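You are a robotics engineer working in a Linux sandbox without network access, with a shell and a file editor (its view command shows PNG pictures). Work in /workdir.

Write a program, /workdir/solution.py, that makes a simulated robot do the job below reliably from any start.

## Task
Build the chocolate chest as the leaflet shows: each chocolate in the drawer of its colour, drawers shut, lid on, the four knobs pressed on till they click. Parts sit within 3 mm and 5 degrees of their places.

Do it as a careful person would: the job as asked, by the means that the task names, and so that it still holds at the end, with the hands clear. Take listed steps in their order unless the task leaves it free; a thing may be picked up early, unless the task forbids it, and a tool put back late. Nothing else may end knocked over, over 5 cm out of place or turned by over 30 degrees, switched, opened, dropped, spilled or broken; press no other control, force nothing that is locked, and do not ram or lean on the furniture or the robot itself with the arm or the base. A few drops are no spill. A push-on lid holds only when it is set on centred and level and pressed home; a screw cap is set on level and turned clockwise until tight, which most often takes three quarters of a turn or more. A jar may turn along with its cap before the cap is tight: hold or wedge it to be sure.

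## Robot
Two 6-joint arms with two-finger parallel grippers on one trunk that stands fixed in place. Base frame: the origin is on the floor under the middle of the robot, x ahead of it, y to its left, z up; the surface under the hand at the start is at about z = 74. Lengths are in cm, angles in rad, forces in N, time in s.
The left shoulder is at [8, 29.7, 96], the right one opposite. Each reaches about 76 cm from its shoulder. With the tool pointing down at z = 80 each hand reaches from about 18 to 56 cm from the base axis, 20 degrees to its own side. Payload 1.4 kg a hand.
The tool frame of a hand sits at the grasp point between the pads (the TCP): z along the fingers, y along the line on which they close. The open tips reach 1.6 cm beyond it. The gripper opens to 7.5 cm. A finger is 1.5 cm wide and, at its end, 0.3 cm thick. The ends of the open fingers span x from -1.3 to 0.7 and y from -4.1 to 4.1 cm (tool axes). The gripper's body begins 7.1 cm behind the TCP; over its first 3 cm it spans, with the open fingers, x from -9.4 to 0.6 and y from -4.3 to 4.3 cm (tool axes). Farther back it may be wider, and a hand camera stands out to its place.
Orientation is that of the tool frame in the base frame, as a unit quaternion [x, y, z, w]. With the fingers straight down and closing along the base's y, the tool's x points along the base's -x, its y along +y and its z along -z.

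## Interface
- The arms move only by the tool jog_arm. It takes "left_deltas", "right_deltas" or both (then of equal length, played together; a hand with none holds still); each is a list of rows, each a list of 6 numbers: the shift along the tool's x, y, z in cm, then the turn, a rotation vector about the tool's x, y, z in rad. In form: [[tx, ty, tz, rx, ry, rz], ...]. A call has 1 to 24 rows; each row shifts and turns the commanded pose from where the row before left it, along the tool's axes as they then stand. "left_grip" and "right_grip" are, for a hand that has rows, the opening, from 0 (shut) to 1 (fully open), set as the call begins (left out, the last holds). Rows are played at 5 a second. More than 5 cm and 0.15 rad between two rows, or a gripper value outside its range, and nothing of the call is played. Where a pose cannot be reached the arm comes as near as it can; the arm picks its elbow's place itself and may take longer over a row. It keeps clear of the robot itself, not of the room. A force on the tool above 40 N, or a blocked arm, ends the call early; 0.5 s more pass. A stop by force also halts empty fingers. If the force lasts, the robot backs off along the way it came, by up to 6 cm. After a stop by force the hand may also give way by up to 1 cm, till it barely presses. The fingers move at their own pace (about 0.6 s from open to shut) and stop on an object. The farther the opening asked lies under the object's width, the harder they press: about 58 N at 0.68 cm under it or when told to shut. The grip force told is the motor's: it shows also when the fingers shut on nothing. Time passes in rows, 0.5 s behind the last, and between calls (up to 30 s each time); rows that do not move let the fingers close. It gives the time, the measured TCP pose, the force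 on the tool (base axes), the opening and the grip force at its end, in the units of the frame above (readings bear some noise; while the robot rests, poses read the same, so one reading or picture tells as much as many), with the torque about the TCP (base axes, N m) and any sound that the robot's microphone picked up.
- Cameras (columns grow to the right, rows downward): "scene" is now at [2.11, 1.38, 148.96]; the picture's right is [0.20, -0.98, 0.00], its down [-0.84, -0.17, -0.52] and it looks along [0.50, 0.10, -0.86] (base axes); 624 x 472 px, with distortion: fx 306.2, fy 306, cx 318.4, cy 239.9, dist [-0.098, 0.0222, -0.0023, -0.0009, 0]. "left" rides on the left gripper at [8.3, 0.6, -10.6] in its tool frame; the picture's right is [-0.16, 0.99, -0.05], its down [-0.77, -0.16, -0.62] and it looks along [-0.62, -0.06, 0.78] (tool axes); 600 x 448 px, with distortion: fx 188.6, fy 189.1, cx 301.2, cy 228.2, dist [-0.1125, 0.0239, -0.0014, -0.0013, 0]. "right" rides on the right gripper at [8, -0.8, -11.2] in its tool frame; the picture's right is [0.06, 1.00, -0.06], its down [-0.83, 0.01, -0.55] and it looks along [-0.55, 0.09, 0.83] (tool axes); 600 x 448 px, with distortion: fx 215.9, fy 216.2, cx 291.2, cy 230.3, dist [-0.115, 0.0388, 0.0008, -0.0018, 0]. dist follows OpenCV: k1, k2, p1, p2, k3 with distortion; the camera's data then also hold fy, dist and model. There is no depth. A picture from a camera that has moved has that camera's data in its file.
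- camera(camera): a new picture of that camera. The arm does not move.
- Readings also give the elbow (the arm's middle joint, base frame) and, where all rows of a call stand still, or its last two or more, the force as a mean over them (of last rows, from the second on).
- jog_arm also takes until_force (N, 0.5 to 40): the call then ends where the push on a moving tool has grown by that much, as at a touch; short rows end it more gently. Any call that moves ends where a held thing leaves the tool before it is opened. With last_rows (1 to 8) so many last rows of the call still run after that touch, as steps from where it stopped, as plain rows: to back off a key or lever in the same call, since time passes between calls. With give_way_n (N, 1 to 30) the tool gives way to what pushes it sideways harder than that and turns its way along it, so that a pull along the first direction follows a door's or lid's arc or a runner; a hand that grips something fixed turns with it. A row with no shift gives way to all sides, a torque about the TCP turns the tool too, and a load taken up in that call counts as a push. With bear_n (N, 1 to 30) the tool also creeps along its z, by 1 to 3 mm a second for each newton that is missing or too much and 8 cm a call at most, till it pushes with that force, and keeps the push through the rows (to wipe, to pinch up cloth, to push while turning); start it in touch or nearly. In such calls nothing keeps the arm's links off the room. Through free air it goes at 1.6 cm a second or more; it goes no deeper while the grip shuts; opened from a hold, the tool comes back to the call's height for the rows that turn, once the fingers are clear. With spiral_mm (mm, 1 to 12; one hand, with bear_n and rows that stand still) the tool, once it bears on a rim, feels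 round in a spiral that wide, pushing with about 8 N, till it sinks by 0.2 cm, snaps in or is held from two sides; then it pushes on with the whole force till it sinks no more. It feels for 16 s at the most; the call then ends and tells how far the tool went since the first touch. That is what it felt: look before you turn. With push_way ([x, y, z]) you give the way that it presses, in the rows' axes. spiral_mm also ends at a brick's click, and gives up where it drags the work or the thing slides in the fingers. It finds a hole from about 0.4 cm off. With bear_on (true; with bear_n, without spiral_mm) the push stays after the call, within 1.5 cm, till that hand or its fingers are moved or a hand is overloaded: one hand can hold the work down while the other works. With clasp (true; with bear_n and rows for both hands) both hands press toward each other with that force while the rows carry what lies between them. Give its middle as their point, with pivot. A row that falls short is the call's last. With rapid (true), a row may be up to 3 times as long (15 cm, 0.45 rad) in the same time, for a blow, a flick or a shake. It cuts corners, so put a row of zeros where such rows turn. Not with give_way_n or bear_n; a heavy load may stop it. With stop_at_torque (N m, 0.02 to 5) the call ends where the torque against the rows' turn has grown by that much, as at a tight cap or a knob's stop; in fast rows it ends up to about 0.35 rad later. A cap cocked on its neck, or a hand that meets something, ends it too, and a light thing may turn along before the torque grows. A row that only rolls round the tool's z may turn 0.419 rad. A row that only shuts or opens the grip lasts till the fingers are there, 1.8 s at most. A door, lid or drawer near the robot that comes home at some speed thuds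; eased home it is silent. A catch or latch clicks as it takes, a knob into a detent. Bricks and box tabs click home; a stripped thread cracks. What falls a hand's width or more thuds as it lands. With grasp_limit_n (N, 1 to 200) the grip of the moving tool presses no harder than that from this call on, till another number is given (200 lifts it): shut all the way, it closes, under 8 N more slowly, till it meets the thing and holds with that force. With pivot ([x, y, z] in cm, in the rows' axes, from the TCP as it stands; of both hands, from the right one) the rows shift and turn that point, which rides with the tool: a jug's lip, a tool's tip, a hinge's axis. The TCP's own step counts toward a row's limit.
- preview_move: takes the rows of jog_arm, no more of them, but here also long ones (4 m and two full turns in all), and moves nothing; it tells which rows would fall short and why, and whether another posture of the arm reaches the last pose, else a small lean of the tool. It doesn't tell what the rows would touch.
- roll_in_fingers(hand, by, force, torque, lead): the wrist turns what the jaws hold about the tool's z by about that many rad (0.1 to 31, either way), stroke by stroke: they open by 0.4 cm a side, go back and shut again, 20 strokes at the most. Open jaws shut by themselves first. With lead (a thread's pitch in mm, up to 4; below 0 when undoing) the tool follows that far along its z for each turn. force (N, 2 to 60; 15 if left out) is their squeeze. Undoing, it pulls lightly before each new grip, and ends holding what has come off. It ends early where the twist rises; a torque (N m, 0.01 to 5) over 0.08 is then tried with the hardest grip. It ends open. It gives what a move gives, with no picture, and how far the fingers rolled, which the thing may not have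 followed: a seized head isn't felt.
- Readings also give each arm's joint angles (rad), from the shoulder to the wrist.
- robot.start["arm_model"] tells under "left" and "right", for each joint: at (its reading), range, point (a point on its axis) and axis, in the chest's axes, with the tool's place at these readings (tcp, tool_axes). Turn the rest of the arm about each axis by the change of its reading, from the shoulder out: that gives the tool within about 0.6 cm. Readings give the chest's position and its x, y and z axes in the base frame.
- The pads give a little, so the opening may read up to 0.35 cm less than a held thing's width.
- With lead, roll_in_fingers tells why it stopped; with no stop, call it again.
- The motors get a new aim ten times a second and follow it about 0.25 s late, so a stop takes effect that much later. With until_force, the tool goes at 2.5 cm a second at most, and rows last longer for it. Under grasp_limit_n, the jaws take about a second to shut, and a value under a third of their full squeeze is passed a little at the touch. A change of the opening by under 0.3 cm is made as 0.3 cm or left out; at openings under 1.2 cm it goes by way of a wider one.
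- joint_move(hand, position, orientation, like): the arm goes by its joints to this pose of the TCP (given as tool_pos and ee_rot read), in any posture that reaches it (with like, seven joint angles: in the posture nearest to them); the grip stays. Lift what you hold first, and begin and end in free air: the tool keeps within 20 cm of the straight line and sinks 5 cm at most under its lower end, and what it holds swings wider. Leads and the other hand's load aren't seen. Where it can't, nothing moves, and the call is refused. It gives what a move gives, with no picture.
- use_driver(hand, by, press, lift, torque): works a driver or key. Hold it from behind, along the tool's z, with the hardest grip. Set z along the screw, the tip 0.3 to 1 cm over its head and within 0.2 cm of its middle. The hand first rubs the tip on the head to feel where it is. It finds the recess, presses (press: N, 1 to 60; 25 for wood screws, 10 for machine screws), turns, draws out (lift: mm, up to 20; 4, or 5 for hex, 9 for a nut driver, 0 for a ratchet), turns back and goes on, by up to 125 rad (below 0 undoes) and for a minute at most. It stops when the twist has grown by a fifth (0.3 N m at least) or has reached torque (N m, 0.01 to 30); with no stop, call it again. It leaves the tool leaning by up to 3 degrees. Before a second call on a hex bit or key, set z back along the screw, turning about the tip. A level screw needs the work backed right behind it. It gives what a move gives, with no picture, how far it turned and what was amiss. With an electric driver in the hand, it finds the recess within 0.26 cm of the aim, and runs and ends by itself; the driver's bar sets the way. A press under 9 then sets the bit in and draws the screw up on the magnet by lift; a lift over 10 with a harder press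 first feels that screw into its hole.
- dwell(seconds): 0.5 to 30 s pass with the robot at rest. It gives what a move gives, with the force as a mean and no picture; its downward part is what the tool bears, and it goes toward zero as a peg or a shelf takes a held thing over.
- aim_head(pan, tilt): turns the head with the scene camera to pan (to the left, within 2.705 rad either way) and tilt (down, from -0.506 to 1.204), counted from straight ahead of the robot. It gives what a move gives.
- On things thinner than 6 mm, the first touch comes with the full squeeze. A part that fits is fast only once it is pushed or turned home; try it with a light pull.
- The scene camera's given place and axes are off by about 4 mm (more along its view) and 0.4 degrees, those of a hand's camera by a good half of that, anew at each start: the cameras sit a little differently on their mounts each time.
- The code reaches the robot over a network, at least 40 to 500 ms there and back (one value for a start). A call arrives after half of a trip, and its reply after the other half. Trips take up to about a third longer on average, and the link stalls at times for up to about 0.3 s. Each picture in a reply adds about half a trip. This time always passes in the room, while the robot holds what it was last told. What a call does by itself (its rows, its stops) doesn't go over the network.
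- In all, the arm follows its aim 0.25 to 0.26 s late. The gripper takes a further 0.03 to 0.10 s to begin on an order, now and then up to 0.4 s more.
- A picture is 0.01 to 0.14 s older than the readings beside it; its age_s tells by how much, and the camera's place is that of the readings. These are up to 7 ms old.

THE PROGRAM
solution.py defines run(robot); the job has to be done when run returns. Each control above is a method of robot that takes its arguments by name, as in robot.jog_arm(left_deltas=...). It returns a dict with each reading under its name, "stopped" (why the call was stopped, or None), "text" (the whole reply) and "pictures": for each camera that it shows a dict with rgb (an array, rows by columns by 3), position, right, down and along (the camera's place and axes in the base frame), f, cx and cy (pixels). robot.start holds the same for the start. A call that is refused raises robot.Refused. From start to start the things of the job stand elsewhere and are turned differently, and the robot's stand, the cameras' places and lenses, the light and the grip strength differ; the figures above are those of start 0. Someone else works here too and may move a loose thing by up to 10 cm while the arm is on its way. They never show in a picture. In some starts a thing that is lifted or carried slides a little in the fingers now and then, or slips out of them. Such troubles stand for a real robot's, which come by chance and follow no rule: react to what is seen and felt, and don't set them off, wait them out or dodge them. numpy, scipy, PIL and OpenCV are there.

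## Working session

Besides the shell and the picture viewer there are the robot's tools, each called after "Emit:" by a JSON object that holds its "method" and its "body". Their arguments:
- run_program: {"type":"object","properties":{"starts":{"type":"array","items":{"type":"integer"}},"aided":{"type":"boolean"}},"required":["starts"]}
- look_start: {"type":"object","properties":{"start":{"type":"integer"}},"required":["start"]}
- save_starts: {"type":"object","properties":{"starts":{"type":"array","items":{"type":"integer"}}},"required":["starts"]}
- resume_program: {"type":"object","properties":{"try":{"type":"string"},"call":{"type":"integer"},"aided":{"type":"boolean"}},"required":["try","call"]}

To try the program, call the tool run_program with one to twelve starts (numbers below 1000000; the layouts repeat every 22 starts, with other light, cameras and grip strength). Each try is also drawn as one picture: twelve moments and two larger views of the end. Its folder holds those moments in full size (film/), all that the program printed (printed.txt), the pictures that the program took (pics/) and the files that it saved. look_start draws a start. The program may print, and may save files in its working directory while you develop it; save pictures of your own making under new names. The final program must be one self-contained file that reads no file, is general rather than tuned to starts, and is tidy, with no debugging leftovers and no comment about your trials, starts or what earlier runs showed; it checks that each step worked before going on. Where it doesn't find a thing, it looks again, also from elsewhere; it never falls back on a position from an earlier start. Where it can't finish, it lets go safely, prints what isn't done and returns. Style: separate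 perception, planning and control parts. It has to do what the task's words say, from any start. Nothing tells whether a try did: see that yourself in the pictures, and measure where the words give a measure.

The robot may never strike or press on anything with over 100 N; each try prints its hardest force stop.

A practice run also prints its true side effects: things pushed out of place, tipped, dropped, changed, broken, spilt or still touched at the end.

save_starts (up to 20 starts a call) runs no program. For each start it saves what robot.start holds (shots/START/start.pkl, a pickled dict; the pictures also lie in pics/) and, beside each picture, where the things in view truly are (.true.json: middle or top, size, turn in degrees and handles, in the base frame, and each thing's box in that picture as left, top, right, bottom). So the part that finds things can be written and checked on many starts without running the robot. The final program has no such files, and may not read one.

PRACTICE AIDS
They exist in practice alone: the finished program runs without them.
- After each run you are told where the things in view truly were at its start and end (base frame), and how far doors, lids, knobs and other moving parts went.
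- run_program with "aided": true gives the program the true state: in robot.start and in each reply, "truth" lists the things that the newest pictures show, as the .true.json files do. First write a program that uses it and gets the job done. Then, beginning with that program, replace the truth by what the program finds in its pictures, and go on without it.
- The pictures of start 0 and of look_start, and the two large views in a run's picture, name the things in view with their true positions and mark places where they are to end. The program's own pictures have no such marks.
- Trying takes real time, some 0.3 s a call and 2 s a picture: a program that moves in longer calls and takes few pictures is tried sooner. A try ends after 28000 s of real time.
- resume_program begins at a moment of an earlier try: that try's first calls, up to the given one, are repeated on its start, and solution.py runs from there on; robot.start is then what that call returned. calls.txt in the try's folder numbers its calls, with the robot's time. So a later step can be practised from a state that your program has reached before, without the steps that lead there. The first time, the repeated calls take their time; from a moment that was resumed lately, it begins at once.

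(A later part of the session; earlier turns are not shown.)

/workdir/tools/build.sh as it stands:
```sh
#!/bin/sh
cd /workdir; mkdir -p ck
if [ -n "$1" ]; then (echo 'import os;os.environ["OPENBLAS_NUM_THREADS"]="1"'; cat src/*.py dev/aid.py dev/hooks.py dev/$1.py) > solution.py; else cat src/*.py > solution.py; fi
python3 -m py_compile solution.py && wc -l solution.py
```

```bash
cd /workdir && cat src/e_belief.py src/f_tracker.py
```

```text
# =============================================================================
# Perception 2: one Kalman filter over the parts' poses and the robot's own errors
# =============================================================================

ON_TABLE = np.array([1, 1, 0, 0, 0, 0.2])
ANY_WAY = np.array([1, 1, 1, 0.2, 0.2, 0.2])
ON_RUNNERS = np.array([0.3, 1, 0.1, 0.03, 0.02, 0.08])
ON_PADS = np.array([1, 0.05, 1, 0.01, 0.25, 0.01])
HEAD_DOUBT = np.array([0.35, 0.35, 0.5, 0.006, 0.006, 0.006])
JOINT_PLAY = 0.0034
JOINT_DRIFT = np.array([1.5, 1.2, 1.2, 2.0, 2.0, 2.5]) / 1000


class Part:
    """A thing on the table (parent None), in a hand (parent is its name) or on another part.

    `tumbled`: it may lie on any face. `fast`: it has clicked on. `haunt`: a seat (parent, pose)
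    in which to look for it first if it is lost. `glimpses`: how it seemed to lie in the last views.
    """

    def __init__(self, kind, flavour=None):
        self.kind, self.flavour = kind, flavour
        self.name = f"{flavour} {kind}" if flavour else kind
        self.shape = shape_of(kind, flavour)
        self.colour = COLOUR[flavour or MAIN_COLOUR.get(kind, "gold")]
        self.is_round = kind in ("chocolate", "knob")
        self.parent, self.local = None, np.eye(4)
        self.located, self.facing = False, 0.0
        self.tumbled, self.fast, self.haunt, self.glimpses = False, False, None, []

    def lineage(self):
        """The part, the part that it sits in, and so on."""
        return [self, *(self.parent.lineage() if isinstance(self.parent, Part) else ())]

    def root(self):
        return self.lineage()[-1]


def nudged(T, d):
    """T shifted and turned about its own origin, along the axes that it is given in."""
    return pose(T[:3, 3] + d[:3], rot_exp(d[3:]) @ T[:3, :3])


class Belief:
    def __init__(self, start):
        self.mean, self.cov, self.slots = np.zeros(0), np.zeros((0, 0)), {}
        self.parts, self.walls, self.arms, self.mounts = [], [], {}, {}
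        self.declare("scale", [0.05], [0.98])
        self.declare("table", [0.8], [TABLE_HEIGHT])
        self.declare("scene", HEAD_DOUBT)
        for hand in HANDS:
            self.declare((hand, "offset"), [0.015] * 3 + [0.05] * 3)
            self.declare((hand, "play"), [0.001] * 6, [-JOINT_PLAY] + [-0.0007] * 5)
            self.declare((hand, "sag"), [0.0015] * 3 + [0.003] * 3)
            self.declare((hand, "drift"), JOINT_DRIFT)
            self.declare((hand, "base"), [1.2] * 3 + [0.006, 0.012, 0], [0, 0, 0, 0, -0.01, 0])
            self.declare((hand, "mount"), [0.18, 0.18, 0.28] + [0.004] * 3)
        self.read(start)
        for hand in HANDS:
            told = forward(hand, self.arms[hand].q)
            self.mounts[hand] = inv(told) @ camera_pose(start["pictures"][hand])
            T, J = self.frame(hand)
            self.update((adjoint(pose(-T[:3, 3])) @ J)[:3], np.eye(3) / 0.7 ** 2,
                        (told[:3, 3] - T[:3, 3]) / 0.7 ** 2)

    def declare(self, name, sigma, mean=None):
        size, extra = len(self.mean), len(sigma)
        self.slots[name] = slice(size, size + extra)
        self.mean = np.append(self.mean, np.zeros(extra) if mean is None else mean)
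        self.cov = np.pad(self.cov, (0, extra))
        self.loosen(name, sigma)

    def __getitem__(self, name):
        return self.mean[self.slots[name]]

    @property
    def scale(self):
        return self["scale"][0]

    @property
    def table(self):
        return self["table"][0]

    def scaled(self, T):
        return pose(T[:3, 3] * self.scale, T[:3, :3])

    def loosen(self, name, sigma, keep=1.0):
        slot = self.slots[name]
        self.cov[slot] *= keep
        self.cov[:, slot] *= keep
        self.cov[slot, slot] += np.diag(np.square(sigma))

    def update(self, J, information, pull):
        """Take in a measurement of J @ change, given as information matrix and vector."""
        cross = self.cov @ J.T
        gain = cross @ np.linalg.inv(np.eye(len(J)) + information @ J @ cross)
        self.mean += gain @ pull
        self.cov -= gain @ information @ cross.T
        self.cov = (self.cov + self.cov.T) / 2
        for part in self.parts:
            part.local = nudged(part.local, self[part])
            self[part][:] = 0

    # The robot

    def read(self, reply):
        for hand in HANDS:
            q = read_joints(hand, reply)
            last = self.arms.get(hand, SimpleNamespace(q=q, play=np.zeros(6)))
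            self.arms[hand] = SimpleNamespace(
                q=q, gap=reply[hand + "_finger_gap"],
                play=np.clip(last.play + (q - last.q) / JOINT_PLAY, -1, 1))
            travel = abs(q - last.q).max()
            keep = math.exp(-travel / 0.2 - 0.08 * (travel > 0.002))
            self[hand, "drift"][:] *= keep
            self.loosen((hand, "drift"), JOINT_DRIFT * math.sqrt(1 - keep ** 2), keep)

    @staticmethod
    def joint_terms(hand, q, play):
        load = gravity_torques(hand, q)
        sag = np.concatenate([load[:3] - [0, 7, 6], np.tanh(load[3:] / 0.1)])
        return {"offset": 1, "drift": 1, "play": play, "sag": sag}

    def joint_error(self, hand, q, play=0):
        return sum(self[hand, name] * k for name, k in self.joint_terms(hand, q, play).items())

    def base_error(self, hand):
        return nudged(pose(ARM_BASE[hand]), self[hand, "base"]) @ pose(-ARM_BASE[hand])

    def tool_at(self, hand, q):
        """Where the tool truly is when the motors stand at q, leaving out the small errors."""
        return self.base_error(hand) @ forward(hand, q + self[hand, "offset"])

    def motors_for(self, hand, T, margin=0.0):
        """The reverse of tool_at; None if the pose is out of reach."""
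        q = inverse(hand, inv(self.base_error(hand)) @ T, -0.2)
        if q is None:
            return None
        q = q - self[hand, "offset"]
        return q if joint_room(q) > margin else None

    def columns(self, name, block):
        J = np.zeros((len(block), len(self.mean)))
        J[:, self.slots[name]] = block
        return J

    def frame(self, thing):
        """The pose of the table, a hand or a part, and how it moves with the state."""
        if thing is None:
            return pose(Z * self.table), self.columns("table", np.eye(6)[:, 2:3])
        if isinstance(thing, Part):
            carrier, J = self.frame(thing.parent)
            T = carrier @ thing.local
            return T, J + self.columns(thing, adjoint(pose(T[:3, 3], carrier[:3, :3])))
        arm = self.arms[thing]
        terms = self.joint_terms(thing, arm.q, arm.play)
        T, points, axes = chain(thing, arm.q + sum(self[thing, n] * k for n, k in terms.items()))
        screws = np.vstack([np.cross(points, axes).T, axes.T])
        J = sum(self.columns((thing, name), screws * k) for name, k in terms.items())
        return (self.base_error(thing) @ T,
                J + self.columns((thing, "base"), adjoint(pose(ARM_BASE[thing]))))

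    def pose(self, thing):
        return self.frame(thing)[0]

    def camera(self, name, told=None):
        if name == "scene":
            T = told @ twist(self["scene"])
            return T, self.columns("scene", adjoint(T))
        tool, J = self.frame(name)
        T = tool @ self.mounts[name] @ twist(self[name, "mount"])
        return T, J + self.columns((name, "mount"), adjoint(T))

    def robot_bodies(self, hand, q=None, gap=None):
        """Gripper, camera and links as (shape, pose, scale), as they are or at motor angles q."""
        arm = self.arms[hand]
        tool = self.pose(hand) if q is None else self.tool_at(hand, q)
        links = link_poses(hand, (arm.q if q is None else q) + self[hand, "offset"])
        return [(gripper_shape(round(max(arm.gap if gap is None else gap, 0) * 50) / 50), tool, 1),
                (CAMERA_SHAPE, tool @ self.mounts[hand], 1)] + [
                    (shape, self.base_error(hand) @ T, 1) for shape, T in links]

    # The parts

    def add_part(self, kind, flavour=None):
        part = Part(kind, flavour)
        self.parts.append(part)
        self.declare(part, np.zeros(6))
        return part

    def located(self):
        return [part for part in self.parts if part.located and part.root().located]

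    def family(self, part, without=()):
        """The part and all that it carries."""
        return [part] + [kin for child in self.parts
                         if child.parent is part and child.located and child not in without
                         for kin in self.family(child, without)]

    def pieces(self, part, without=()):
        """The shapes of a part's family, and their poses on that part at scale 1."""
        poses = {kin: inv(self.pose(part)) @ self.pose(kin) for kin in self.family(part, without)}
        return [(kin.shape, pose(T[:3, 3] / self.scale, T[:3, :3])) for kin, T in poses.items()]

    def put(self, part, parent, local, sigma):
        part.parent, part.local, part.located = parent, local, True
        self.loosen(part, sigma, keep=0)

    def lose(self, part):
        """From now on the part's pose only tells where it was last."""
        self.attach(part, None)
        part.located, part.tumbled, part.fast, part.glimpses = False, True, False, []

    def attach(self, part, parent):
        """Let the part ride on another parent from now on, without moving it."""
        (T, J), (carrier, carrier_J) = self.frame(part), self.frame(parent)
        change = np.eye(len(self.mean))
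        change[self.slots[part]] = adjoint(inv(pose(T[:3, 3], carrier[:3, :3]))) @ (J - carrier_J)
        self.cov = change @ self.cov @ change.T
        part.parent, part.local = parent, inv(carrier) @ T


# =============================================================================
# Perception 3: fitting the models to a picture
# =============================================================================

TELLING = np.array([0.3, 0.5, 1, 1, 1, 1, 1, 1, 0.4, 0.6, 0], np.float32)
FACING_SURE = 1.0
HALF_TURN = pose(R=rot_z(math.pi))


class View:
    """One picture, taken while the robot stood as the belief has it."""

    def __init__(self, belief, name, lens, shot):
        self.belief, self.name, self.lens = belief, name, lens
        self.told, self.image = camera_pose(shot), lens.develop(shot["rgb"])
        self.hsv = to_hsv(cv2.GaussianBlur(self.image, (0, 0), 0.7))
        self.cache, self.fits, self.focus = {}, {}, ()

    def camera(self):
        return self.belief.camera(self.name, self.told)

    def colour_map(self, colour, level=0):
        """Likeness to a colour, halved in size `level` times."""
        if (colour, level) not in self.cache:
            self.cache[colour, level] = (cv2.pyrDown(self.colour_map(colour, level - 1)) if level
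                                         else likeness(self.hsv, colour))
        return self.cache[colour, level]

    def bodies(self):
        """All that may show, as {thing: (shape, pose in the camera's frame, scale)}."""
        belief, back = self.belief, inv(self.camera()[0])
        placed = {part: (part.shape, back @ belief.pose(part), belief.scale)
                  for part in belief.located()}
        placed["board", 0] = MOUNTING_BOARD[0], back, 1
        for hand in HANDS:
            for i, (shape, T, _) in enumerate(belief.robot_bodies(hand)):
                if i == 0 or hand != self.name:
                    placed[(hand, i) if i else hand] = (shape, back @ T, 1)
        return placed

    def stage(self, placed):
        return Stage(self.lens, placed, inv(self.camera()[0]) @ pose(Z * (self.belief.table + MAT)))

    def confirms(self, part):
        return part in self.fits and self.fits[part].good

    def denies(self, part):
        return part in self.fits and not self.fits[part].good and self.fits[part].shown > 0.35

    def tells_of(self, part):
        return self.confirms(part) or self.denies(part)


def may_hide(body, other_body):
    (a, near), (b, far) = ((apply(T, s.middle * k), s.radius * k) for s, T, k in (body, other_body))
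    cones = sum(math.asin(r / norm(c)) if r < norm(c) else math.pi for c, r in ((a, near), (b, far)))
    return math.acos(np.clip(unit(a) @ unit(b), -1, 1)) < cones + 0.1


class Fit:
    """Fits one body to a view. `spread` is the covariance of its twist and growth."""

    def __init__(self, view, body, others, spread, search=True):
        self.view, self.body, self.spread = view, body, spread
        self.others = [b for b in others if may_hide(body, b)]
        self.mat = inv(view.camera()[0]) @ pose(Z * (view.belief.table + MAT))
        self.change = np.zeros(7)
        self.good, self.support, self.fill, self.shown, self.surface = False, 0.0, 0.0, 0.0, None
        if not self.trace():
            return
        doubt = self.doubt() * search
        if doubt > 2.0:
            self.lock_on(doubt)
            if not self.trace():
                return
        if doubt > 1.0:
            self.snap(5)
            self.snap(4)
            if not self.trace():
                return
        self.snap(3)
        self.snap(2)
        self.judge()

    def placed(self):
        shape, T, scale = self.body
        return shape, screw(self.change[:6]) @ T, scale * (1 + self.change[6])

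    def trace(self):
        shape, T, _ = self.placed()
        lens = self.view.lens
        self.zoom = lens.f / max(norm(apply(T, shape.middle)), 8.0)
        self.stage = Stage(lens, [self.placed()] + self.others, self.mat)
        self.spacing = np.clip(self.zoom * shape.radius / 20, 1.2, 5.0)
        self.outline = self.stage.outline(0, self.spacing)
        self.traced_at = self.change.copy()
        self.motion = pixel_jacobian(lens, self.outline.points, T[:3, 3])
        self.across = np.einsum("ni,nik->nk", self.outline.normals, self.motion)
        return len(self.across) >= 8

    def doubt(self):
        return math.sqrt(np.mean(np.sum(self.across @ self.spread * self.across, axis=1)))

    def lock_on(self, doubt):
        """A random search, from blurred to sharp, for the pose that puts the colours right."""
        pick = slice(None, None, len(self.across) // 90 + 1)
        o, rng = self.outline, np.random.default_rng(0)
        top = int(np.clip(math.log2(min(doubt, self.zoom * self.body[0].radius / 2)), 1, 4))
        spread, prior = self.spread * 2, np.linalg.pinv(self.spread, hermitian=True)
        for level in np.round(np.linspace(top, 0, 6)).astype(int):
            values, vectors = np.linalg.eigh(spread)
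            trials = self.change + rng.normal(size=(300, 7)) * np.sqrt(abs(values)) @ vectors.T
            pixels = (o.pixels[pick] + np.einsum("nik,mk->mni", self.motion[pick], trials))
            pixels, score = pixels / 2 ** level, 0
            for colour in np.unique([o.before[pick], o.after[pick]]):
                sign = (o.after[pick] == colour) * 1.0 - (o.before[pick] == colour)
                if TELLING[colour] and sign.any():
                    step, at = (o.normals[pick] * sign[:, None])[sign != 0] * 1.2, pixels[:, sign != 0]
                    chart = self.view.colour_map(colour, level)
                    score = score + TELLING[colour] * (sample(chart, at + step)
                                                       - 0.8 * sample(chart, at - step)).sum(axis=1)
            score = score / pixels.shape[1] - 0.002 * np.sum(trials @ prior * trials, axis=1)
            best = trials[np.argsort(-score)[:24]]
            self.change, spread = best[:10].mean(axis=0), np.cov(best.T) + 0.08 * spread

    def snap(self, reach):
        """Pull the outline onto the nearest fitting edges."""
        moved = SimpleNamespace(**vars(self.outline))
        moved.pixels = moved.pixels + self.motion @ (self.change - self.traced_at)
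        offsets, quality = match_edges(self.view.image, moved, reach)
        self.edge = moved
        J, aim = self.across, offsets + self.across @ self.change
        weight = min(1.0, 1.5 / math.sqrt(len(J))) / (0.4 ** 2 + (0.02 * self.zoom) ** 2)
        for width in (reach * 0.7, reach * 0.5, reach * 0.4, reach * 0.4):
            w = weight * quality / (1 + ((aim - J @ self.change) / width) ** 2) ** 2
            self.information, self.pull = J.T * w @ J, J.T * w @ aim
            self.change = self.spread @ np.linalg.solve(
                np.eye(7) + self.information @ self.spread, self.pull)
        self.misses = np.where(quality > 0.25, aim - J @ self.change, np.inf)
        zoom = np.maximum(self.view.lens.f / self.outline.points[:, 2] - 5, self.zoom)
        self.matched = abs(self.misses) < 0.8 + 0.02 * zoom

    def judge(self):
        """Share of the edges found, share of the surface in the right colour, share unhidden."""
        stage, count = self.stage, len(self.body[0].solids)
        low = np.maximum(stage.low[:count].min(axis=0), -200)
        high = np.minimum(stage.high[:count].max(axis=0), np.add(stage.lens.size, 200))
        pixels = low + (high - low) * (np.mgrid[:18, :18].reshape(2, -1).T + 0.5) / 18
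        shown = stage.cast(pixels)[1]
        own = (stage.body[shown] == 0) & lookup(stage.lens.valid, pixels)
        alone = Stage(stage.lens, stage.placed[:1], self.mat).cast(pixels)[1] >= 0
        colours = stage.colours[shown[own]]
        fit = likeness(lookup(self.view.hsv, pixels[own]), colours)
        self.fill = (fit * TELLING[colours]).sum() / max(TELLING[colours].sum(), 1e-6)
        self.fill = min(1.0, self.fill + 0.15 * self.body[0].is_round.all())
        self.shown, self.surface = own.sum() / max(alone.sum(), 1), pixels[own]
        _, cell, crowd = np.unique(self.outline.pixels // self.spacing @ (1, 1j),
                                   return_inverse=True, return_counts=True)
        sure = np.where(self.outline.polarity == 0, 1.0, 0.3) * self.outline.points[:, 2] / crowd[cell]
        self.support = (self.matched * sure).sum() / sure.sum()
        self.good = (self.support > 0.45 and self.fill > 0.5 and self.support + self.fill > 1.2
                     and not (self.body[0].is_round.all() and (self.spill() > 0.3 or self.is_twin())))

    def is_twin(self):
        """Whether the fit has settled on another known thing of the same look."""
        shape, T, scale = self.placed()
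        sight = unit(apply(T, shape.middle * scale))
        return any(norm(np.cross(sight, apply(U, s.middle * k))) < 0.6 for s, U, k in self.others
                   if np.array_equal(s.colours, shape.colours))

    def spill(self):
        """Share of the outline beyond which the body's colour goes on, where bare table should be."""
        edge, table = self.edge, COLOUR["table"]
        outward = (edge.after == table) * 1.0 - (edge.before == table)
        beyond = edge.pixels + edge.normals * outward[:, None] * (3 + 0.4 * self.zoom)
        same = likeness(lookup(self.view.hsv, beyond), self.body[0].colours[0]) > 0.5
        return np.mean(same & (outward != 0))

    def mottle(self):
        """Share of the flat outer faces that is much darker or lighter than the rest of its face."""
        stage, (shape, T, scale) = self.stage, self.placed()
        depth, shown, normals = stage.cast(self.surface)
        points = stage.lens.rays(self.surface) * depth[:, None] - apply(T, shape.middle * scale)
        height = np.sum(points * normals, axis=1)
        faces = np.unique(np.c_[stage.colours[shown], normals, height].round(2), axis=0,
                          return_inverse=True)[1].ravel()
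        light = np.log(lookup(self.view.hsv, self.surface)[:, 2] + 10)
        usual = np.array([np.median(light[faces == face]) for face in range(faces.max() + 1)])
        odd = ramp(abs(light - usual[faces]), 0.1, 0.3)
        return np.mean(odd * (height > 0) * ~shape.is_round[shown])

    @cached_property
    def merit(self):
        """From 0 to 2. Round things look much alike from all sides, so there the bar is higher."""
        if not self.good:
            return 0.0
        if not self.body[0].is_round.all():
            return self.support + self.fill - self.mottle()
        misses = (self.misses - np.median(self.misses[self.matched])) / (0.25 + 0.025 * self.zoom)
        return np.mean(1 / (1 + misses ** 2)) + self.fill

    def surprise(self, spread):
        """How badly the fit goes with a tighter spread (a chi-square)."""
        free = self.change
        bound = spread @ np.linalg.solve(np.eye(7) + self.information @ spread, self.pull)
        return (bound @ (self.pull - self.information @ bound)
                + (free - bound) @ (2 * self.pull - self.information @ (free + bound)))


def relative(view, thing):
    """How a thing's twist in the camera's frame, and its growth, depend on the state."""
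    belief, (camera, camera_J) = view.belief, view.camera()
    growth = belief.columns("scale", [[isinstance(thing, Part) / belief.scale]])
    return np.vstack([adjoint(inv(camera)) @ (belief.frame(thing)[1] - camera_J), growth])


def freedom(part):
    if part.parent in HANDS:
        return ON_PADS + np.array([0, 0.1, 0, 0.1, 0, 0.1]) * (part.kind == "lid")
    if part.parent is None:
        return ON_TABLE
    return ON_RUNNERS if part.kind == "drawer" else ANY_WAY


def check_facing(view, drawer):
    """Weigh which end of a drawer shows the gold peg, and turn the model round if need be."""
    placed = view.bodies()
    _, T, scale = placed[drawer]
    lens, stage = view.lens, view.stage(list(placed.values()))
    for sign, end in ((1, T), (-1, T @ HALF_TURN)):
        peg = apply(end, (PEG[:3, 3] - Y * 0.3) * scale)
        face = apply(end, (PEG[:3, 3] + [(x, -0.02, z) for x in (-1.5, 1.5) for z in (-0.5, 0, 0.5)])
                     * scale)
        points = np.vstack([peg, face])
        size = 0.4 * lens.f / peg[2]
        if (-unit(peg) @ -end[:3, 1] < 0.25 or size < 2.2 or not lens.sees(points).all()
                or (stage.cast(lens.project(points))[0] < points[:, 2] - 0.8).any()):
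            continue
        spots = lens.project(peg) + np.mgrid[-5:6, -5:6].T * size / 5
        plain = np.median(sample(view.image, lens.project(face)[None])[0], axis=0)
        basis = np.c_[plain, unit(np.array([1.0, 0.8, 0.35])) * norm(plain)]
        gold = np.linalg.lstsq(basis, sample(view.image, spots).reshape(-1, 3).T, rcond=None)[0][1]
        gold = gold.reshape(11, 11) / (0.45 if drawer.flavour == "red" else 0.18)
        if gold[::10, ::10].max() < 1:
            drawer.facing += sign * np.clip(2 * gold[2:9, 2:9].max() - 2, -1, 1) * min(size / 3, 2)
    if drawer.facing < 0:
        drawer.local = drawer.local @ HALF_TURN
    drawer.facing = min(abs(drawer.facing), 2.5)


def track_part(view, part, slack):
    """Fit a part that may have shifted by about `slack`, and update the belief.

    What it carries is fitted along with it, as far as that is not in focus itself.
    """
    belief, J, placed = view.belief, relative(view, part), view.bodies()
    movers = {part} if view.confirms(part.root()) else {part, part.root()}
    spread = J @ belief.cov @ J.T
    loose = np.hstack([J[:, belief.slots[m]] * freedom(m) * slack for m in movers])
    body = joined(belief.pieces(part, view.focus)), *placed[part][1:]
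    others = [placed[thing] for thing in placed if thing not in belief.family(part, view.focus)]
    fit = Fit(view, body, others, spread * 1.5 + loose @ loose.T, slack > 0)
    if fit.good:
        if fit.surprise(spread) > 16:
            for mover in movers:
                belief.loosen(mover, freedom(mover) * max(slack, 0.2))
        belief.update(J, fit.information, fit.pull)
        if part.kind == "drawer" and part.root() is part:
            check_facing(view, part)
    view.fits[part] = fit
    return fit.good


def track_fingers(view):
    """The hand's own fingers tell how its camera sits on the bracket."""
    belief, J, placed = view.belief, relative(view, view.name), view.bodies()
    fit = Fit(view, placed.pop(view.name), list(placed.values()), J @ belief.cov @ J.T)
    if fit.good:
        belief.update(J, fit.information * 0.3, fit.pull * 0.3)


def track(view, focus=(), most=7):
    """Update the belief by the parts in focus and the other parts that show best."""
    belief, placed = view.belief, view.bodies()
    view.focus, sizes = focus, {}
    for part in belief.located():
        shape, T, scale = placed[part]
        points = apply(T, shape.skin[::len(shape.skin) // 40 + 1] * scale)
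        share = view.lens.sees(points).mean()
        edge_on = part.kind == "divider" and part.parent == view.name and abs(part.local[1, 0]) > 0.7
        if shape.traced.any() and not edge_on and share > (0.1 if part in focus else 0.5):
            sizes[part] = share * shape.radius / norm(points.mean(axis=0))
    for rank, part in enumerate(sorted(sizes, key=lambda p: (p.root() is not p, -sizes[p]))):
        if part in focus:
            if not track_part(view, part, 0.08) and view.fits[part].shown > 0.2:
                track_part(view, part, 0.7)
        elif rank < most and part.root() is part:
            track_part(view, part, 0.04)
```

```bash
cd /workdir && cat /tmp/fg.py; timeout 500 python3 /tmp/fg.py 074_start1035 074_start1019 074_start1020 2>&1 | cut -c1-200 | tail -40
```

```text
exec(open('/workdir/dev/lib2.py').read())
import re
for run in sys.argv[1:]:
    L=open('/workdir/runs/%s/log.txt'%run).read().split('\n');calls=[]
    for n,l in enumerate(L):
        if ' PICK ' in l:
            calls+=[int(x[1:].split()[0]) for x in L[n:n+3] if ' look ' in x][:1]
    out={'left':[],'right':[]};t0=time.process_time()
    for c in calls:
        v=old_view(run,c);pl=v.bodies();own=pl.pop('own');others=[b for k,b in pl.items() if isinstance(k,Part)]
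        sp=np.diag(np.array([.3,.3,.3,.002,.002,.004,0])**2)
        f=Fit(v,own,others,sp);tip=np.array([.5,0,1.6])
        A=np.c_[np.eye(3),-skew(apply(own[1],tip)),np.zeros(3)];sd=np.sqrt(np.diag(A@sp@np.linalg.inv(np.eye(7)+f.information*.3@sp)@A.T))if 0 else np.sqrt(np.diag(A@sp@np.linalg.inv(np.eye(7)+(f.information*.3)@sp)@A.T))
        out[v.cam].append((c,int(f.good),((apply(inv(own[1])@f.placed()[1],tip)-tip)*10).round(1)))
    print(run,'sd',sd*10)
    for h in out:print(' ',h,*['%d%s%s'%(c,' ' if g else '!',e) for c,g,e in out[h][::1+len(out[h])//9]])
074_start1035 sd [0.36 1.03 1.99]
  left 141 [-0.6 -0.3  1.7] 318 [-0.1 -0.3  2.3] 492 [-0.5 -0.1  2.2] 624 [-0.8 -0.1  2.5] 740 [-0.9  0.   2.5] 840![0.  0.2 0. ] 1085 [-0.7  0.   2.2]
  right 58 [ 0.3  0.  -1.6] 76 [ 0.4  0.  -1.7] 101 [-0.  -0.  -0.5] 121 [ 0.4  0.  -1.2] 431 [ 0.1 -0.  -0.7] 703 [ 0.3 -0.  -0.7] 805 [ 0.4  0.  -0.7] 1157 [ 0.4  0.  -1.1]
074_start1019 sd [0.29 0.9  2.09]
  left 72 [ 0.1  0.  -1.1] 228 [ 0.2  0.1 -0.7] 401 [ 0.1 -0.  -0.8] 614 [ 0.4  0.2 -0.9] 812 [ 1.   0.2 -2.1] 914 [ 1.   0.2 -1.8] 981 [ 0.4  0.1 -0.9]
  right 48 [ 0.4 -0.2 -1.2] 298 [-0.  -0.1 -0.8] 337 [ 0.1 -0.  -1.1] 544 [ 0.  -0.1 -1.3] 656 [ 0.1 -0.  -1.3] 753 [ 0.2 -0.  -0.9]
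074_start1020 sd [0.29 1.07 2.05]
  left 123 [ 0.3  0.1 -1.6] 235 [ 0.2  0.1 -0.5] 340 [ 0.4  0.2 -0.9] 456 [ 0.4  0.1 -1.7] 570 [ 0.3  0.2 -1.4] 695 [ 0.6  0.1 -2.2] 917 [ 0.2  0.1 -1.7]
  right 60 [ 0.5 -0.1 -1.1] 82 [ 0.1 -0.1 -0.3] 102 [ 0.5 -0.1 -1.4] 145 [ 0.6 -0.1 -2. ] 735 [ 0.4 -0.1 -1.2] 771 [ 0.4 -0.1 -1.3] 893 [ 0.3 -0.  -1.3]
```

```bash
cd /workdir && python3 tools/ov.py 074_start1035 4 100 3 876 880 947 876r 880r 947r
```

```text
(no output)
```

View /tmp/ov.png

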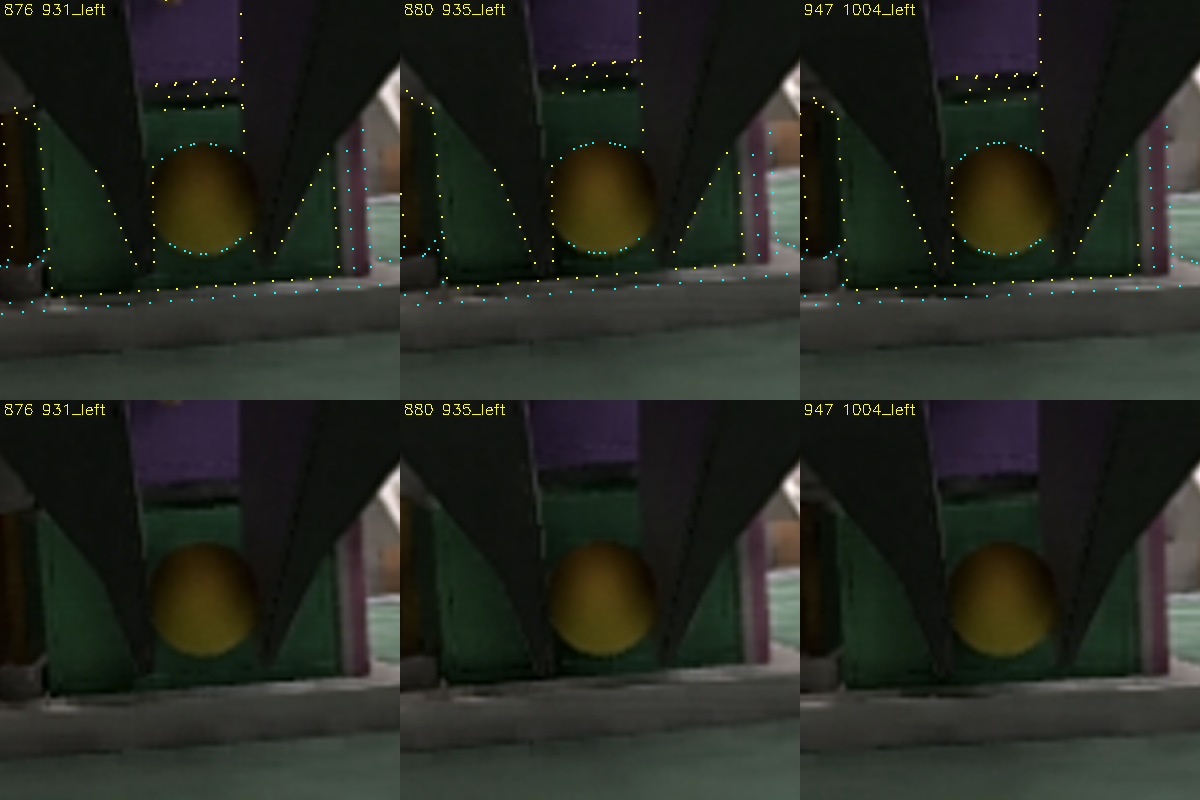

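```bash
cd /workdir && cp -r src /tmp/src_074 && tools/build.sh x3 && wc -l solution.py
```

```text
3356 solution.py
3356 solution.py
```

Emit:
{"method": "run_program", "body": {"starts": [1025,1026,1027,1028,1029,1030,1031,1032], "aided": true}}

```text
start 1025: the program ran to its end; ended at 1478 s after 1051 calls; force stops 0; side effects: none; picture: runs/075_start1025/film.png
truly, at the start (base frame, cm): chest carcass middle [47.7, 22.9, 78.9], turned 129.0 degrees; gold divider middle [45.4, 59.7, 76.9], turned 8.0 degrees; white shelf insert middle [24.1, 56.6, 76.5], turned -38.0 degrees; gold bow lid middle [48.7, -15.7, 76.2], turned 174.0 degrees; blue paper drawer middle [40.9, 38.9, 76.2], turned 54.0 degrees; blue foil chocolate middle [35.8, 18.6, 75.8], turned -132.0 degrees; green paper drawer middle [46.7, 52.1, 76.2], turned -80.0 degrees; green foil chocolate middle [46.5, 12.2, 75.8], turned -47.0 degrees; purple paper drawer middle [28.3, 32.3, 76.2], turned 137.0 degrees; purple foil chocolate middle [59.6, -3.7, 75.8], turned -134.0 degrees; red paper drawer middle [52.6, 39.0, 76.2], turned -68.0 degrees; red foil chocolate middle [59.9, 15.0, 75.8], turned -102.0 degrees; gold drawer knob middle [50.9, 6.0, 75.6], turned 119.0 degrees; gold drawer knob middle [51.4, 9.5, 75.6], turned -38.0 degrees; gold drawer knob middle [48.1, -0.1, 75.6], turned 142.0 degrees; gold drawer knob middle [56.9, 34.0, 75.6], turned -147.0 degrees
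truly, at the end (base frame, cm): chest carcass middle [42.6, -4.1, 78.9], turned -125.0 degrees; gold divider middle [42.8, -4.2, 77.1], turned -125.0 degrees; white shelf insert middle [42.9, -4.2, 80.5], turned -125.0 degrees; gold bow lid middle [42.7, -4.2, 83.8], turned 55.0 degrees; blue paper drawer middle [44.2, -1.7, 77.0], turned -125.0 degrees; blue foil chocolate middle [44.5, -1.7, 76.8], turned 124.0 degrees; green paper drawer middle [40.8, -6.4, 77.0], turned -125.0 degrees; green foil chocolate middle [41.0, -6.6, 76.8], turned 30.0 degrees; purple paper drawer middle [44.2, -1.7, 80.5], turned -125.0 degrees; red paper drawer middle [40.8, -6.4, 80.5], turned -125.0 degrees; gold drawer knob middle [37.7, -4.3, 80.5], turned 55.0 degrees; gold drawer knob middle [37.7, -4.3, 77.0], turned -125.0 degrees; gold drawer knob middle [41.1, 0.5, 77.0], turned 55.0 degrees; gold drawer knob middle [41.1, 0.5, 80.5], turned -125.0 degrees
Setback: the red chocolate has slipped out.
Setback: the lid does not go in.
DONE
cpu 111 calls 1051

start 1026: the program ran to its end; ended at 1505 s after 990 calls; force stops 0; side effects: green sweet broken; picture: runs/075_start1026/film.png
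truly, at the start (base frame, cm): chest carcass middle [54.8, 22.9, 77.7], turned 16.0 degrees; gold divider middle [44.8, 54.7, 75.7], turned 12.0 degrees; white shelf insert middle [24.2, 45.3, 75.2], turned -124.0 degrees; gold bow lid middle [58.7, -18.1, 74.9], turned -5.0 degrees; green paper drawer middle [51.5, 46.0, 75.0], turned -70.0 degrees; green foil chocolate middle [46.8, -2.6, 74.5], turned -80.0 degrees; purple paper drawer middle [53.1, 34.2, 75.0], turned -59.0 degrees; purple foil chocolate middle [40.1, -8.3, 74.5], turned -45.0 degrees; red paper drawer middle [37.6, 43.4, 75.0], turned -49.0 degrees; red foil chocolate middle [59.2, 12.5, 74.5], turned -108.0 degrees; blue paper drawer middle [37.3, 28.0, 75.0], turned -107.0 degrees; blue foil chocolate middle [36.9, 7.9, 74.5], turned 144.0 degrees; gold drawer knob middle [41.0, 17.3, 74.3], turned -147.0 degrees; gold drawer knob middle [42.7, 10.3, 74.3], turned 68.0 degrees; gold drawer knob middle [62.6, -1.5, 74.3], turned 152.0 degrees; gold drawer knob middle [64.2, 4.0, 74.3], turned -159.0 degrees
truly, at the end (base frame, cm): chest carcass middle [39.8, -4.4, 77.7], turned -135.0 degrees; gold divider middle [39.9, -4.5, 75.9], turned -135.0 degrees; white shelf insert middle [39.9, -4.6, 79.3], turned -135.0 degrees; gold bow lid middle [39.8, -4.6, 82.8], turned 45.0 degrees; green paper drawer middle [41.8, -2.1, 75.8], turned -135.0 degrees; green foil chocolate middle [41.9, -2.2, 75.6], turned -147.0 degrees; purple paper drawer middle [37.5, -6.5, 75.8], turned -135.0 degrees; purple foil chocolate middle [37.7, -6.8, 75.6], turned -38.0 degrees; red paper drawer middle [41.8, -2.2, 79.4], turned -135.0 degrees; blue paper drawer middle [37.5, -6.5, 79.4], turned -135.0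 degrees; gold drawer knob middle [34.7, -3.8, 75.8], turned 45.0 degrees; gold drawer knob middle [39.1, 0.6, 75.8], turned 45.0 degrees; gold drawer knob middle [39.0, 0.6, 79.4], turned -135.0 degrees; gold drawer knob middle [34.8, -3.7, 79.4], turned 45.0 degrees
DONE
cpu 94 calls 990

start 1027: the program ran to its end; ended at 1708 s after 1198 calls; force stops 0; side effects: none; picture: runs/075_start1027/film.png
truly, at the start (base frame, cm): chest carcass middle [44.9, 6.1, 78.5], turned 135.0 degrees; gold divider middle [66.3, 35.9, 76.4], turned -15.0 degrees; white shelf insert middle [39.0, 29.5, 76.0], turned -161.0 degrees; gold bow lid middle [36.7, -31.0, 75.7], turned 134.0 degrees; green paper drawer middle [48.7, 18.8, 75.7], turned 72.0 degrees; green foil chocolate middle [64.4, -2.6, 75.3], turned 23.0 degrees; purple paper drawer middle [59.3, 11.3, 75.7], turned -98.0 degrees; purple foil chocolate middle [46.7, -16.2, 75.3], turned -10.0 degrees; red paper drawer middle [52.4, 26.6, 75.7], turned 77.0 degrees; red foil chocolate middle [38.8, -22.9, 75.3], turned 109.0 degrees; blue paper drawer middle [60.8, 25.2, 75.7], turned -115.0 degrees; blue foil chocolate middle [43.6, -22.3, 75.3], turned -178.0 degrees; gold drawer knob middle [37.2, -4.6, 75.1], turned -76.0 degrees; gold drawer knob middle [44.6, -7.9, 75.1], turned 42.0 degrees; gold drawer knob middle [60.4, 1.3, 75.1], turned -138.0 degrees; gold drawer knob middle [56.7, -7.7, 75.1], turned 18.0 degrees
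truly, at the end (base frame, cm): chest carcass middle [43.5, -0.6, 78.5], turned -126.0 degrees; gold divider middle [43.7, -0.7, 76.6], turned -126.0 degrees; white shelf insert middle [43.6, -0.8, 80.1], turned -125.0 degrees; gold bow lid middle [43.6, -0.6, 83.4], turned 54.0 degrees; green paper drawer middle [45.2, 2.0, 76.5], turned -126.0 degrees; green foil chocolate middle [45.4, 1.8, 76.3], turned -47.0 degrees; purple paper drawer middle [41.7, -2.9, 76.5], turned -126.0 degrees; purple foil chocolate middle [42.0, -3.1, 76.3], turned 16.0 degrees; red paper drawer middle [45.1, 1.9, 80.1], turned -126.0 degrees; blue paper drawer middle [41.6, -3.0, 80.1], turned -126.0 degrees; gold drawer knob middle [42.0, 4.2, 76.5], turned -126.0 degrees; gold drawer knob middle [38.5, -0.7, 80.1], turned 54.0 degrees; gold drawer knob middle [42.0, 4.2, 80.1], turned -126.0 degrees; gold drawer knob middle [38.6, -0.7, 76.5], turned -126.0 degrees
Setback: the fingers have missed the divider.
Setback: the fingers have missed the divider.
Setback: the lid does not go in.
DONE
cpu 114 calls 1198

start 1028: the program ran to its end; ended at 2009 s after 1291 calls; force stops 0; side effects: none; picture: runs/075_start1028/film.png
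truly, at the start (base frame, cm): chest carcass middle [59.5, -4.2, 78.9], turned 121.0 degrees; gold divider middle [57.9, 37.5, 76.8], turned -1.0 degrees; white shelf insert middle [30.0, -32.6, 76.3], turned -98.0 degrees; gold bow lid middle [37.5, 35.8, 76.0], turned -153.0 degrees; blue paper drawer middle [46.6, 24.0, 76.1], turned -77.0 degrees; blue foil chocolate middle [33.5, 8.9, 75.6], turned -146.0 degrees; green paper drawer middle [59.8, 18.4, 76.1], turned -85.0 degrees; green foil chocolate middle [51.4, -22.3, 75.6], turned -55.0 degrees; purple paper drawer middle [65.6, 9.8, 76.1], turned -99.0 degrees; purple foil chocolate middle [47.8, -10.1, 75.6], turned -148.0 degrees; red paper drawer middle [44.4, 9.7, 76.1], turned -95.0 degrees; red foil chocolate middle [40.6, 1.7, 75.6], turned 81.0 degrees; gold drawer knob middle [42.2, -30.8, 75.4], turned 98.0 degrees; gold drawer knob middle [52.5, -18.3, 75.4], turned -129.0 degrees; gold drawer knob middle [40.4, 15.4, 75.4], turned 177.0 degrees
truly, at the end (base frame, cm): chest carcass middle [41.4, -2.5, 78.9], turned -134.0 degrees; gold divider middle [41.6, -2.7, 77.0], turned -133.0 degrees; white shelf insert middle [41.6, -2.7, 80.6], turned -134.0 degrees; gold bow lid middle [41.7, -2.7, 84.2], turned -134.0 degrees; blue paper drawer middle [43.5, -0.1, 76.9], turned -133.0 degrees; blue foil chocolate middle [43.6, -0.2, 76.7], turned 153.0 degrees; green paper drawer middle [39.2, -4.6, 76.9], turned -133.0 degrees; green foil chocolate middle [39.5, -4.9, 76.7], turned -20.0 degrees; purple paper drawer middle [43.3, -0.2, 80.6], turned -134.0 degrees; red paper drawer middle [39.1, -4.6, 80.6], turned -133.0 degrees; gold drawer knob middle [36.2, -1.9, 80.6], turned 47.0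 degrees; gold drawer knob middle [40.5, 2.7, 76.9], turned -133.0 degrees; gold drawer knob middle [36.2, -1.8, 76.9], turned 47.0 degrees; gold drawer knob middle [40.4, 2.5, 80.6], turned -134.0 degrees
Setback: the blue drawer does not go in.
Setback: the blue drawer has slipped out.
Setback: the blue drawer does not go in.
DONE
cpu 163 calls 1291

start 1029: the program ran to its end; ended at 1568 s after 1028 calls; force stops 0; side effects: none; picture: runs/075_start1029/film.png
truly, at the start (base frame, cm): chest carcass middle [41.7, 21.4, 77.2], turned -100.0 degrees; gold divider middle [53.8, 59.6, 75.2], turned 5.0 degrees; white shelf insert middle [28.5, 60.0, 74.8], turned 145.0 degrees; gold bow lid middle [46.2, -4.3, 74.5], turned -53.0 degrees; green paper drawer middle [54.5, 40.3, 74.5], turned -107.0 degrees; green foil chocolate middle [42.4, 7.9, 74.1], turned 39.0 degrees; blue paper drawer middle [44.3, 41.9, 74.5], turned -122.0 degrees; blue foil chocolate middle [57.9, 12.0, 74.1], turned 99.0 degrees; purple paper drawer middle [52.0, 50.4, 74.5], turned -66.0 degrees; purple foil chocolate middle [53.0, 13.5, 74.1], turned -36.0 degrees; red paper drawer middle [42.2, 50.5, 74.5], turned -60.0 degrees; red foil chocolate middle [61.8, 15.9, 74.1], turned 51.0 degrees; gold drawer knob middle [58.7, 6.7, 73.9], turned 140.0 degrees; gold drawer knob middle [56.2, 33.2, 73.9], turned 172.0 degrees
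truly, at the end (base frame, cm): chest carcass middle [43.5, -2.6, 77.2], turned -133.0 degrees; gold divider middle [43.6, -2.7, 75.4], turned -133.0 degrees; white shelf insert middle [43.7, -2.7, 78.7], turned 47.0 degrees; gold bow lid middle [43.7, -2.6, 82.0], turned -133.0 degrees; green paper drawer middle [45.4, -0.3, 75.3], turned -133.0 degrees; blue paper drawer middle [41.5, -4.6, 75.3], turned -133.0 degrees; blue foil chocolate middle [41.6, -4.8, 75.1], turned 138.0 degrees; purple paper drawer middle [45.4, -0.3, 78.8], turned -133.0 degrees; red paper drawer middle [41.4, -4.6, 78.8], turned -133.0 degrees; gold drawer knob middle [38.7, -2.0, 75.3], turned 47.0 degrees; gold drawer knob middle [38.7, -2.1, 78.8], turned -133.0 degrees; gold drawer knob middle [42.6, 2.2, 75.3], turned 47.0 degrees; gold drawer knob middle [42.7, 2.2, 78.8], turned -133.0 degrees
Setback: the green drawer does not go in.
Setback: the blue chocolate has slipped out.
DONE
cpu 92 calls 1028

start 1030: the program ran to its end; ended at 2231 s after 1179 calls; force stops 0; side effects: none; picture: runs/075_start1030/film.png
truly, at the start (base frame, cm): chest carcass middle [56.4, 19.1, 79.3], turned -111.0 degrees; gold divider middle [49.4, 55.2, 77.0], turned 3.0 degrees; white shelf insert middle [31.8, 56.9, 76.6], turned 154.0 degrees; gold bow lid middle [52.2, -0.7, 76.2], turned -102.0 degrees; blue paper drawer middle [30.3, 43.1, 76.3], turned -82.0 degrees; blue foil chocolate middle [19.8, -0.6, 75.8], turned -30.0 degrees; green paper drawer middle [54.6, 44.2, 76.3], turned -118.0 degrees; green foil chocolate middle [41.8, 22.7, 75.8], turned -90.0 degrees; purple paper drawer middle [30.3, 31.1, 76.3], turned 60.0 degrees; purple foil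 chocolate middle [31.6, 9.5, 75.8], turned -27.0 degrees; red paper drawer middle [54.8, 32.8, 76.3], turned 102.0 degrees; red foil chocolate middle [39.2, 2.1, 75.8], turned 26.0 degrees; gold drawer knob middle [40.7, 12.1, 75.5], turned 164.0 degrees; gold drawer knob middle [25.4, 8.3, 75.5], turned 146.0 degrees; gold drawer knob middle [43.5, -17.7, 75.5], turned 149.0 degrees; gold drawer knob middle [60.7, 1.7, 75.5], turned 66.0 degrees
truly, at the end (base frame, cm): chest carcass middle [40.5, -4.2, 79.3], turned -139.0 degrees; gold divider middle [40.6, -4.3, 77.3], turned -139.0 degrees; white shelf insert middle [40.7, -4.4, 81.1], turned 41.0 degrees; gold bow lid middle [40.7, -4.3, 84.9], turned 42.0 degrees; blue paper drawer middle [42.9, -1.8, 77.2], turned -138.0 degrees; blue foil chocolate middle [43.1, -2.2, 76.9], turned -169.0 degrees; green paper drawer middle [38.0, -6.2, 77.2], turned -138.0 degrees; green foil chocolate middle [38.2, -6.3, 76.9], turned -49.0 degrees; purple paper drawer middle [42.9, -1.9, 81.1], turned -138.0 degrees; red paper drawer middle [37.9, -6.3, 81.1], turned -139.0 degrees; gold drawer knob middle [40.1, 1.4, 77.2], turned 42.0 degrees; gold drawer knob middle [35.1, -3.0, 77.2], turned 42.0 degrees; gold drawer knob middle [40.0, 1.3, 81.1], turned 41.0 degrees; gold drawer knob middle [35.1, -3.1, 81.1], turned 41.0 degrees
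Setback: the purple drawer has not stayed in its seat.
DONE
cpu 163 calls 1179

start 1031: the program ran to its end; ended at 1684 s after 1190 calls; force stops 0; side effects: none; picture: runs/075_start1031/film.png
truly, at the start (base frame, cm): chest carcass middle [50.0, 13.1, 79.3], turned -41.0 degrees; gold divider middle [55.4, 47.5, 77.1], turned 8.0 degrees; white shelf insert middle [36.2, 50.1, 76.6], turned 56.0 degrees; gold bow lid middle [49.6, -31.2, 76.3], turned -148.0 degrees; red paper drawer middle [48.9, 40.1, 76.4], turned 94.0 degrees; red foil chocolate middle [46.2, -5.2, 75.9], turned -160.0 degrees; green paper drawer middle [49.0, 31.4, 76.4], turned -58.0 degrees; green foil chocolate middle [52.8, 0.1, 75.9], turned -1.0 degrees; blue paper drawer middle [60.4, 35.7, 76.4], turned 114.0 degrees; blue foil chocolate middle [55.7, -6.5, 75.9], turned -86.0 degrees; purple paper drawer middle [68.5, 15.4, 76.4], turned -99.0 degrees; purple foil chocolate middle [66.8, -5.6, 75.9], turned 14.0 degrees; gold drawer knob middle [35.1, 8.4, 75.7], turned 148.0 degrees; gold drawer knob middle [38.9, 15.1, 75.7], turned -27.0 degrees; gold drawer knob middle [36.9, -4.1, 75.7], turned -82.0 degrees; gold drawer knob middle [69.1, 7.9, 75.7], turned 14.0 degrees
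truly, at the end (base frame, cm): chest carcass middle [41.5, -5.9, 79.3], turned -137.0 degrees; gold divider middle [41.6, -6.1, 77.3], turned -137.0 degrees; white shelf insert middle [41.6, -6.1, 81.0], turned 43.0 degrees; gold bow lid middle [41.6, -6.1, 84.6], turned -136.0 degrees; red paper drawer middle [43.7, -3.5, 77.2], turned -137.0 degrees; red foil chocolate middle [43.8, -3.6, 77.0], turned 117.0 degrees; green paper drawer middle [39.0, -7.9, 77.2], turned -137.0 degrees; green foil chocolate middle [39.4, -8.3, 77.0], turned 84.0 degrees; blue paper drawer middle [43.6, -3.6, 81.0], turned -137.0 degrees; purple paper drawer middle [39.0, -8.0, 81.0], turned -137.0 degrees; gold drawer knob middle [36.3, -4.9, 77.2], turned 43.0 degrees; gold drawer knob middle [36.2, -5.0, 81.0], turned -137.0 degrees; gold drawer knob middle [40.9, -0.6, 77.2], turned -137.0 degrees; gold drawer knob middle [40.8, -0.6, 81.0], turned -137.0 degrees
Setback: the red drawer has slipped out.
Setback: the purple chocolate has slipped out.
Setback: the purple chocolate has slipped out.
Setback: the blue chocolate has slipped out.
DONE
cpu 144 calls 1190

start 1032: the program ran to its end; ended at 1571 s after 991 calls; force stops 0; side effects: none; picture: runs/075_start1032/film.png
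truly, at the start (base frame, cm): chest carcass middle [32.6, 10.3, 77.8], turned -94.0 degrees; gold divider middle [59.8, 48.4, 75.8], turned -9.0 degrees; white shelf insert middle [28.1, -23.5, 75.4], turned 13.0 degrees; gold bow lid middle [37.3, 56.4, 75.1], turned 166.0 degrees; green paper drawer middle [45.5, 44.0, 75.2], turned 95.0 degrees; green foil chocolate middle [40.7, 3.1, 74.7], turned 118.0 degrees; red paper drawer middle [42.3, 31.3, 75.2], turned -98.0 degrees; red foil chocolate middle [57.9, 6.0, 74.7], turned 8.0 degrees; blue paper drawer middle [66.5, 34.9, 75.2], turned 98.0 degrees; blue foil chocolate middle [63.2, 15.8, 74.7], turned -144.0 degrees; purple paper drawer middle [48.0, 20.0, 75.2], turned -122.0 degrees; purple foil chocolate middle [37.5, -6.4, 74.7], turned 113.0 degrees; gold drawer knob middle [53.1, 3.5, 74.5], turned 85.0 degrees; gold drawer knob middle [62.0, 6.9, 74.5], turned -134.0 degrees; gold drawer knob middle [51.9, -20.8, 74.5], turned -48.0 degrees; gold drawer knob middle [44.8, -9.9, 74.5], turned 168.0 degrees
truly, at the end (base frame, cm): chest carcass middle [44.1, 2.7, 77.8], turned -119.0 degrees; gold divider middle [44.3, 2.6, 76.0], turned -119.0 degrees; white shelf insert middle [44.4, 2.6, 79.4], turned 61.0 degrees; gold bow lid middle [44.3, 2.7, 82.7], turned 61.0 degrees; green paper drawer middle [45.4, 5.3, 75.9], turned -119.0 degrees; green foil chocolate middle [45.5, 5.2, 75.7], turned 6.0 degrees; red paper drawer middle [42.6, 0.2, 75.9], turned -119.0 degrees; red foil chocolate middle [42.9, -0.1, 75.7], turned -13.0 degrees; blue paper drawer middle [45.3, 5.2, 79.4], turned -119.0 degrees; purple paper drawer middle [42.6, 0.2, 79.4], turned -119.0 degrees; gold drawer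 knob middle [42.1, 7.0, 79.4], turned 61.0 degrees; gold drawer knob middle [39.3, 2.1, 79.4], turned 61.0 degrees; gold drawer knob middle [39.3, 1.9, 75.9], turned -119.0 degrees; gold drawer knob middle [42.1, 7.1, 75.9], turned -119.0 degrees
DONE
cpu 98 calls 991
```

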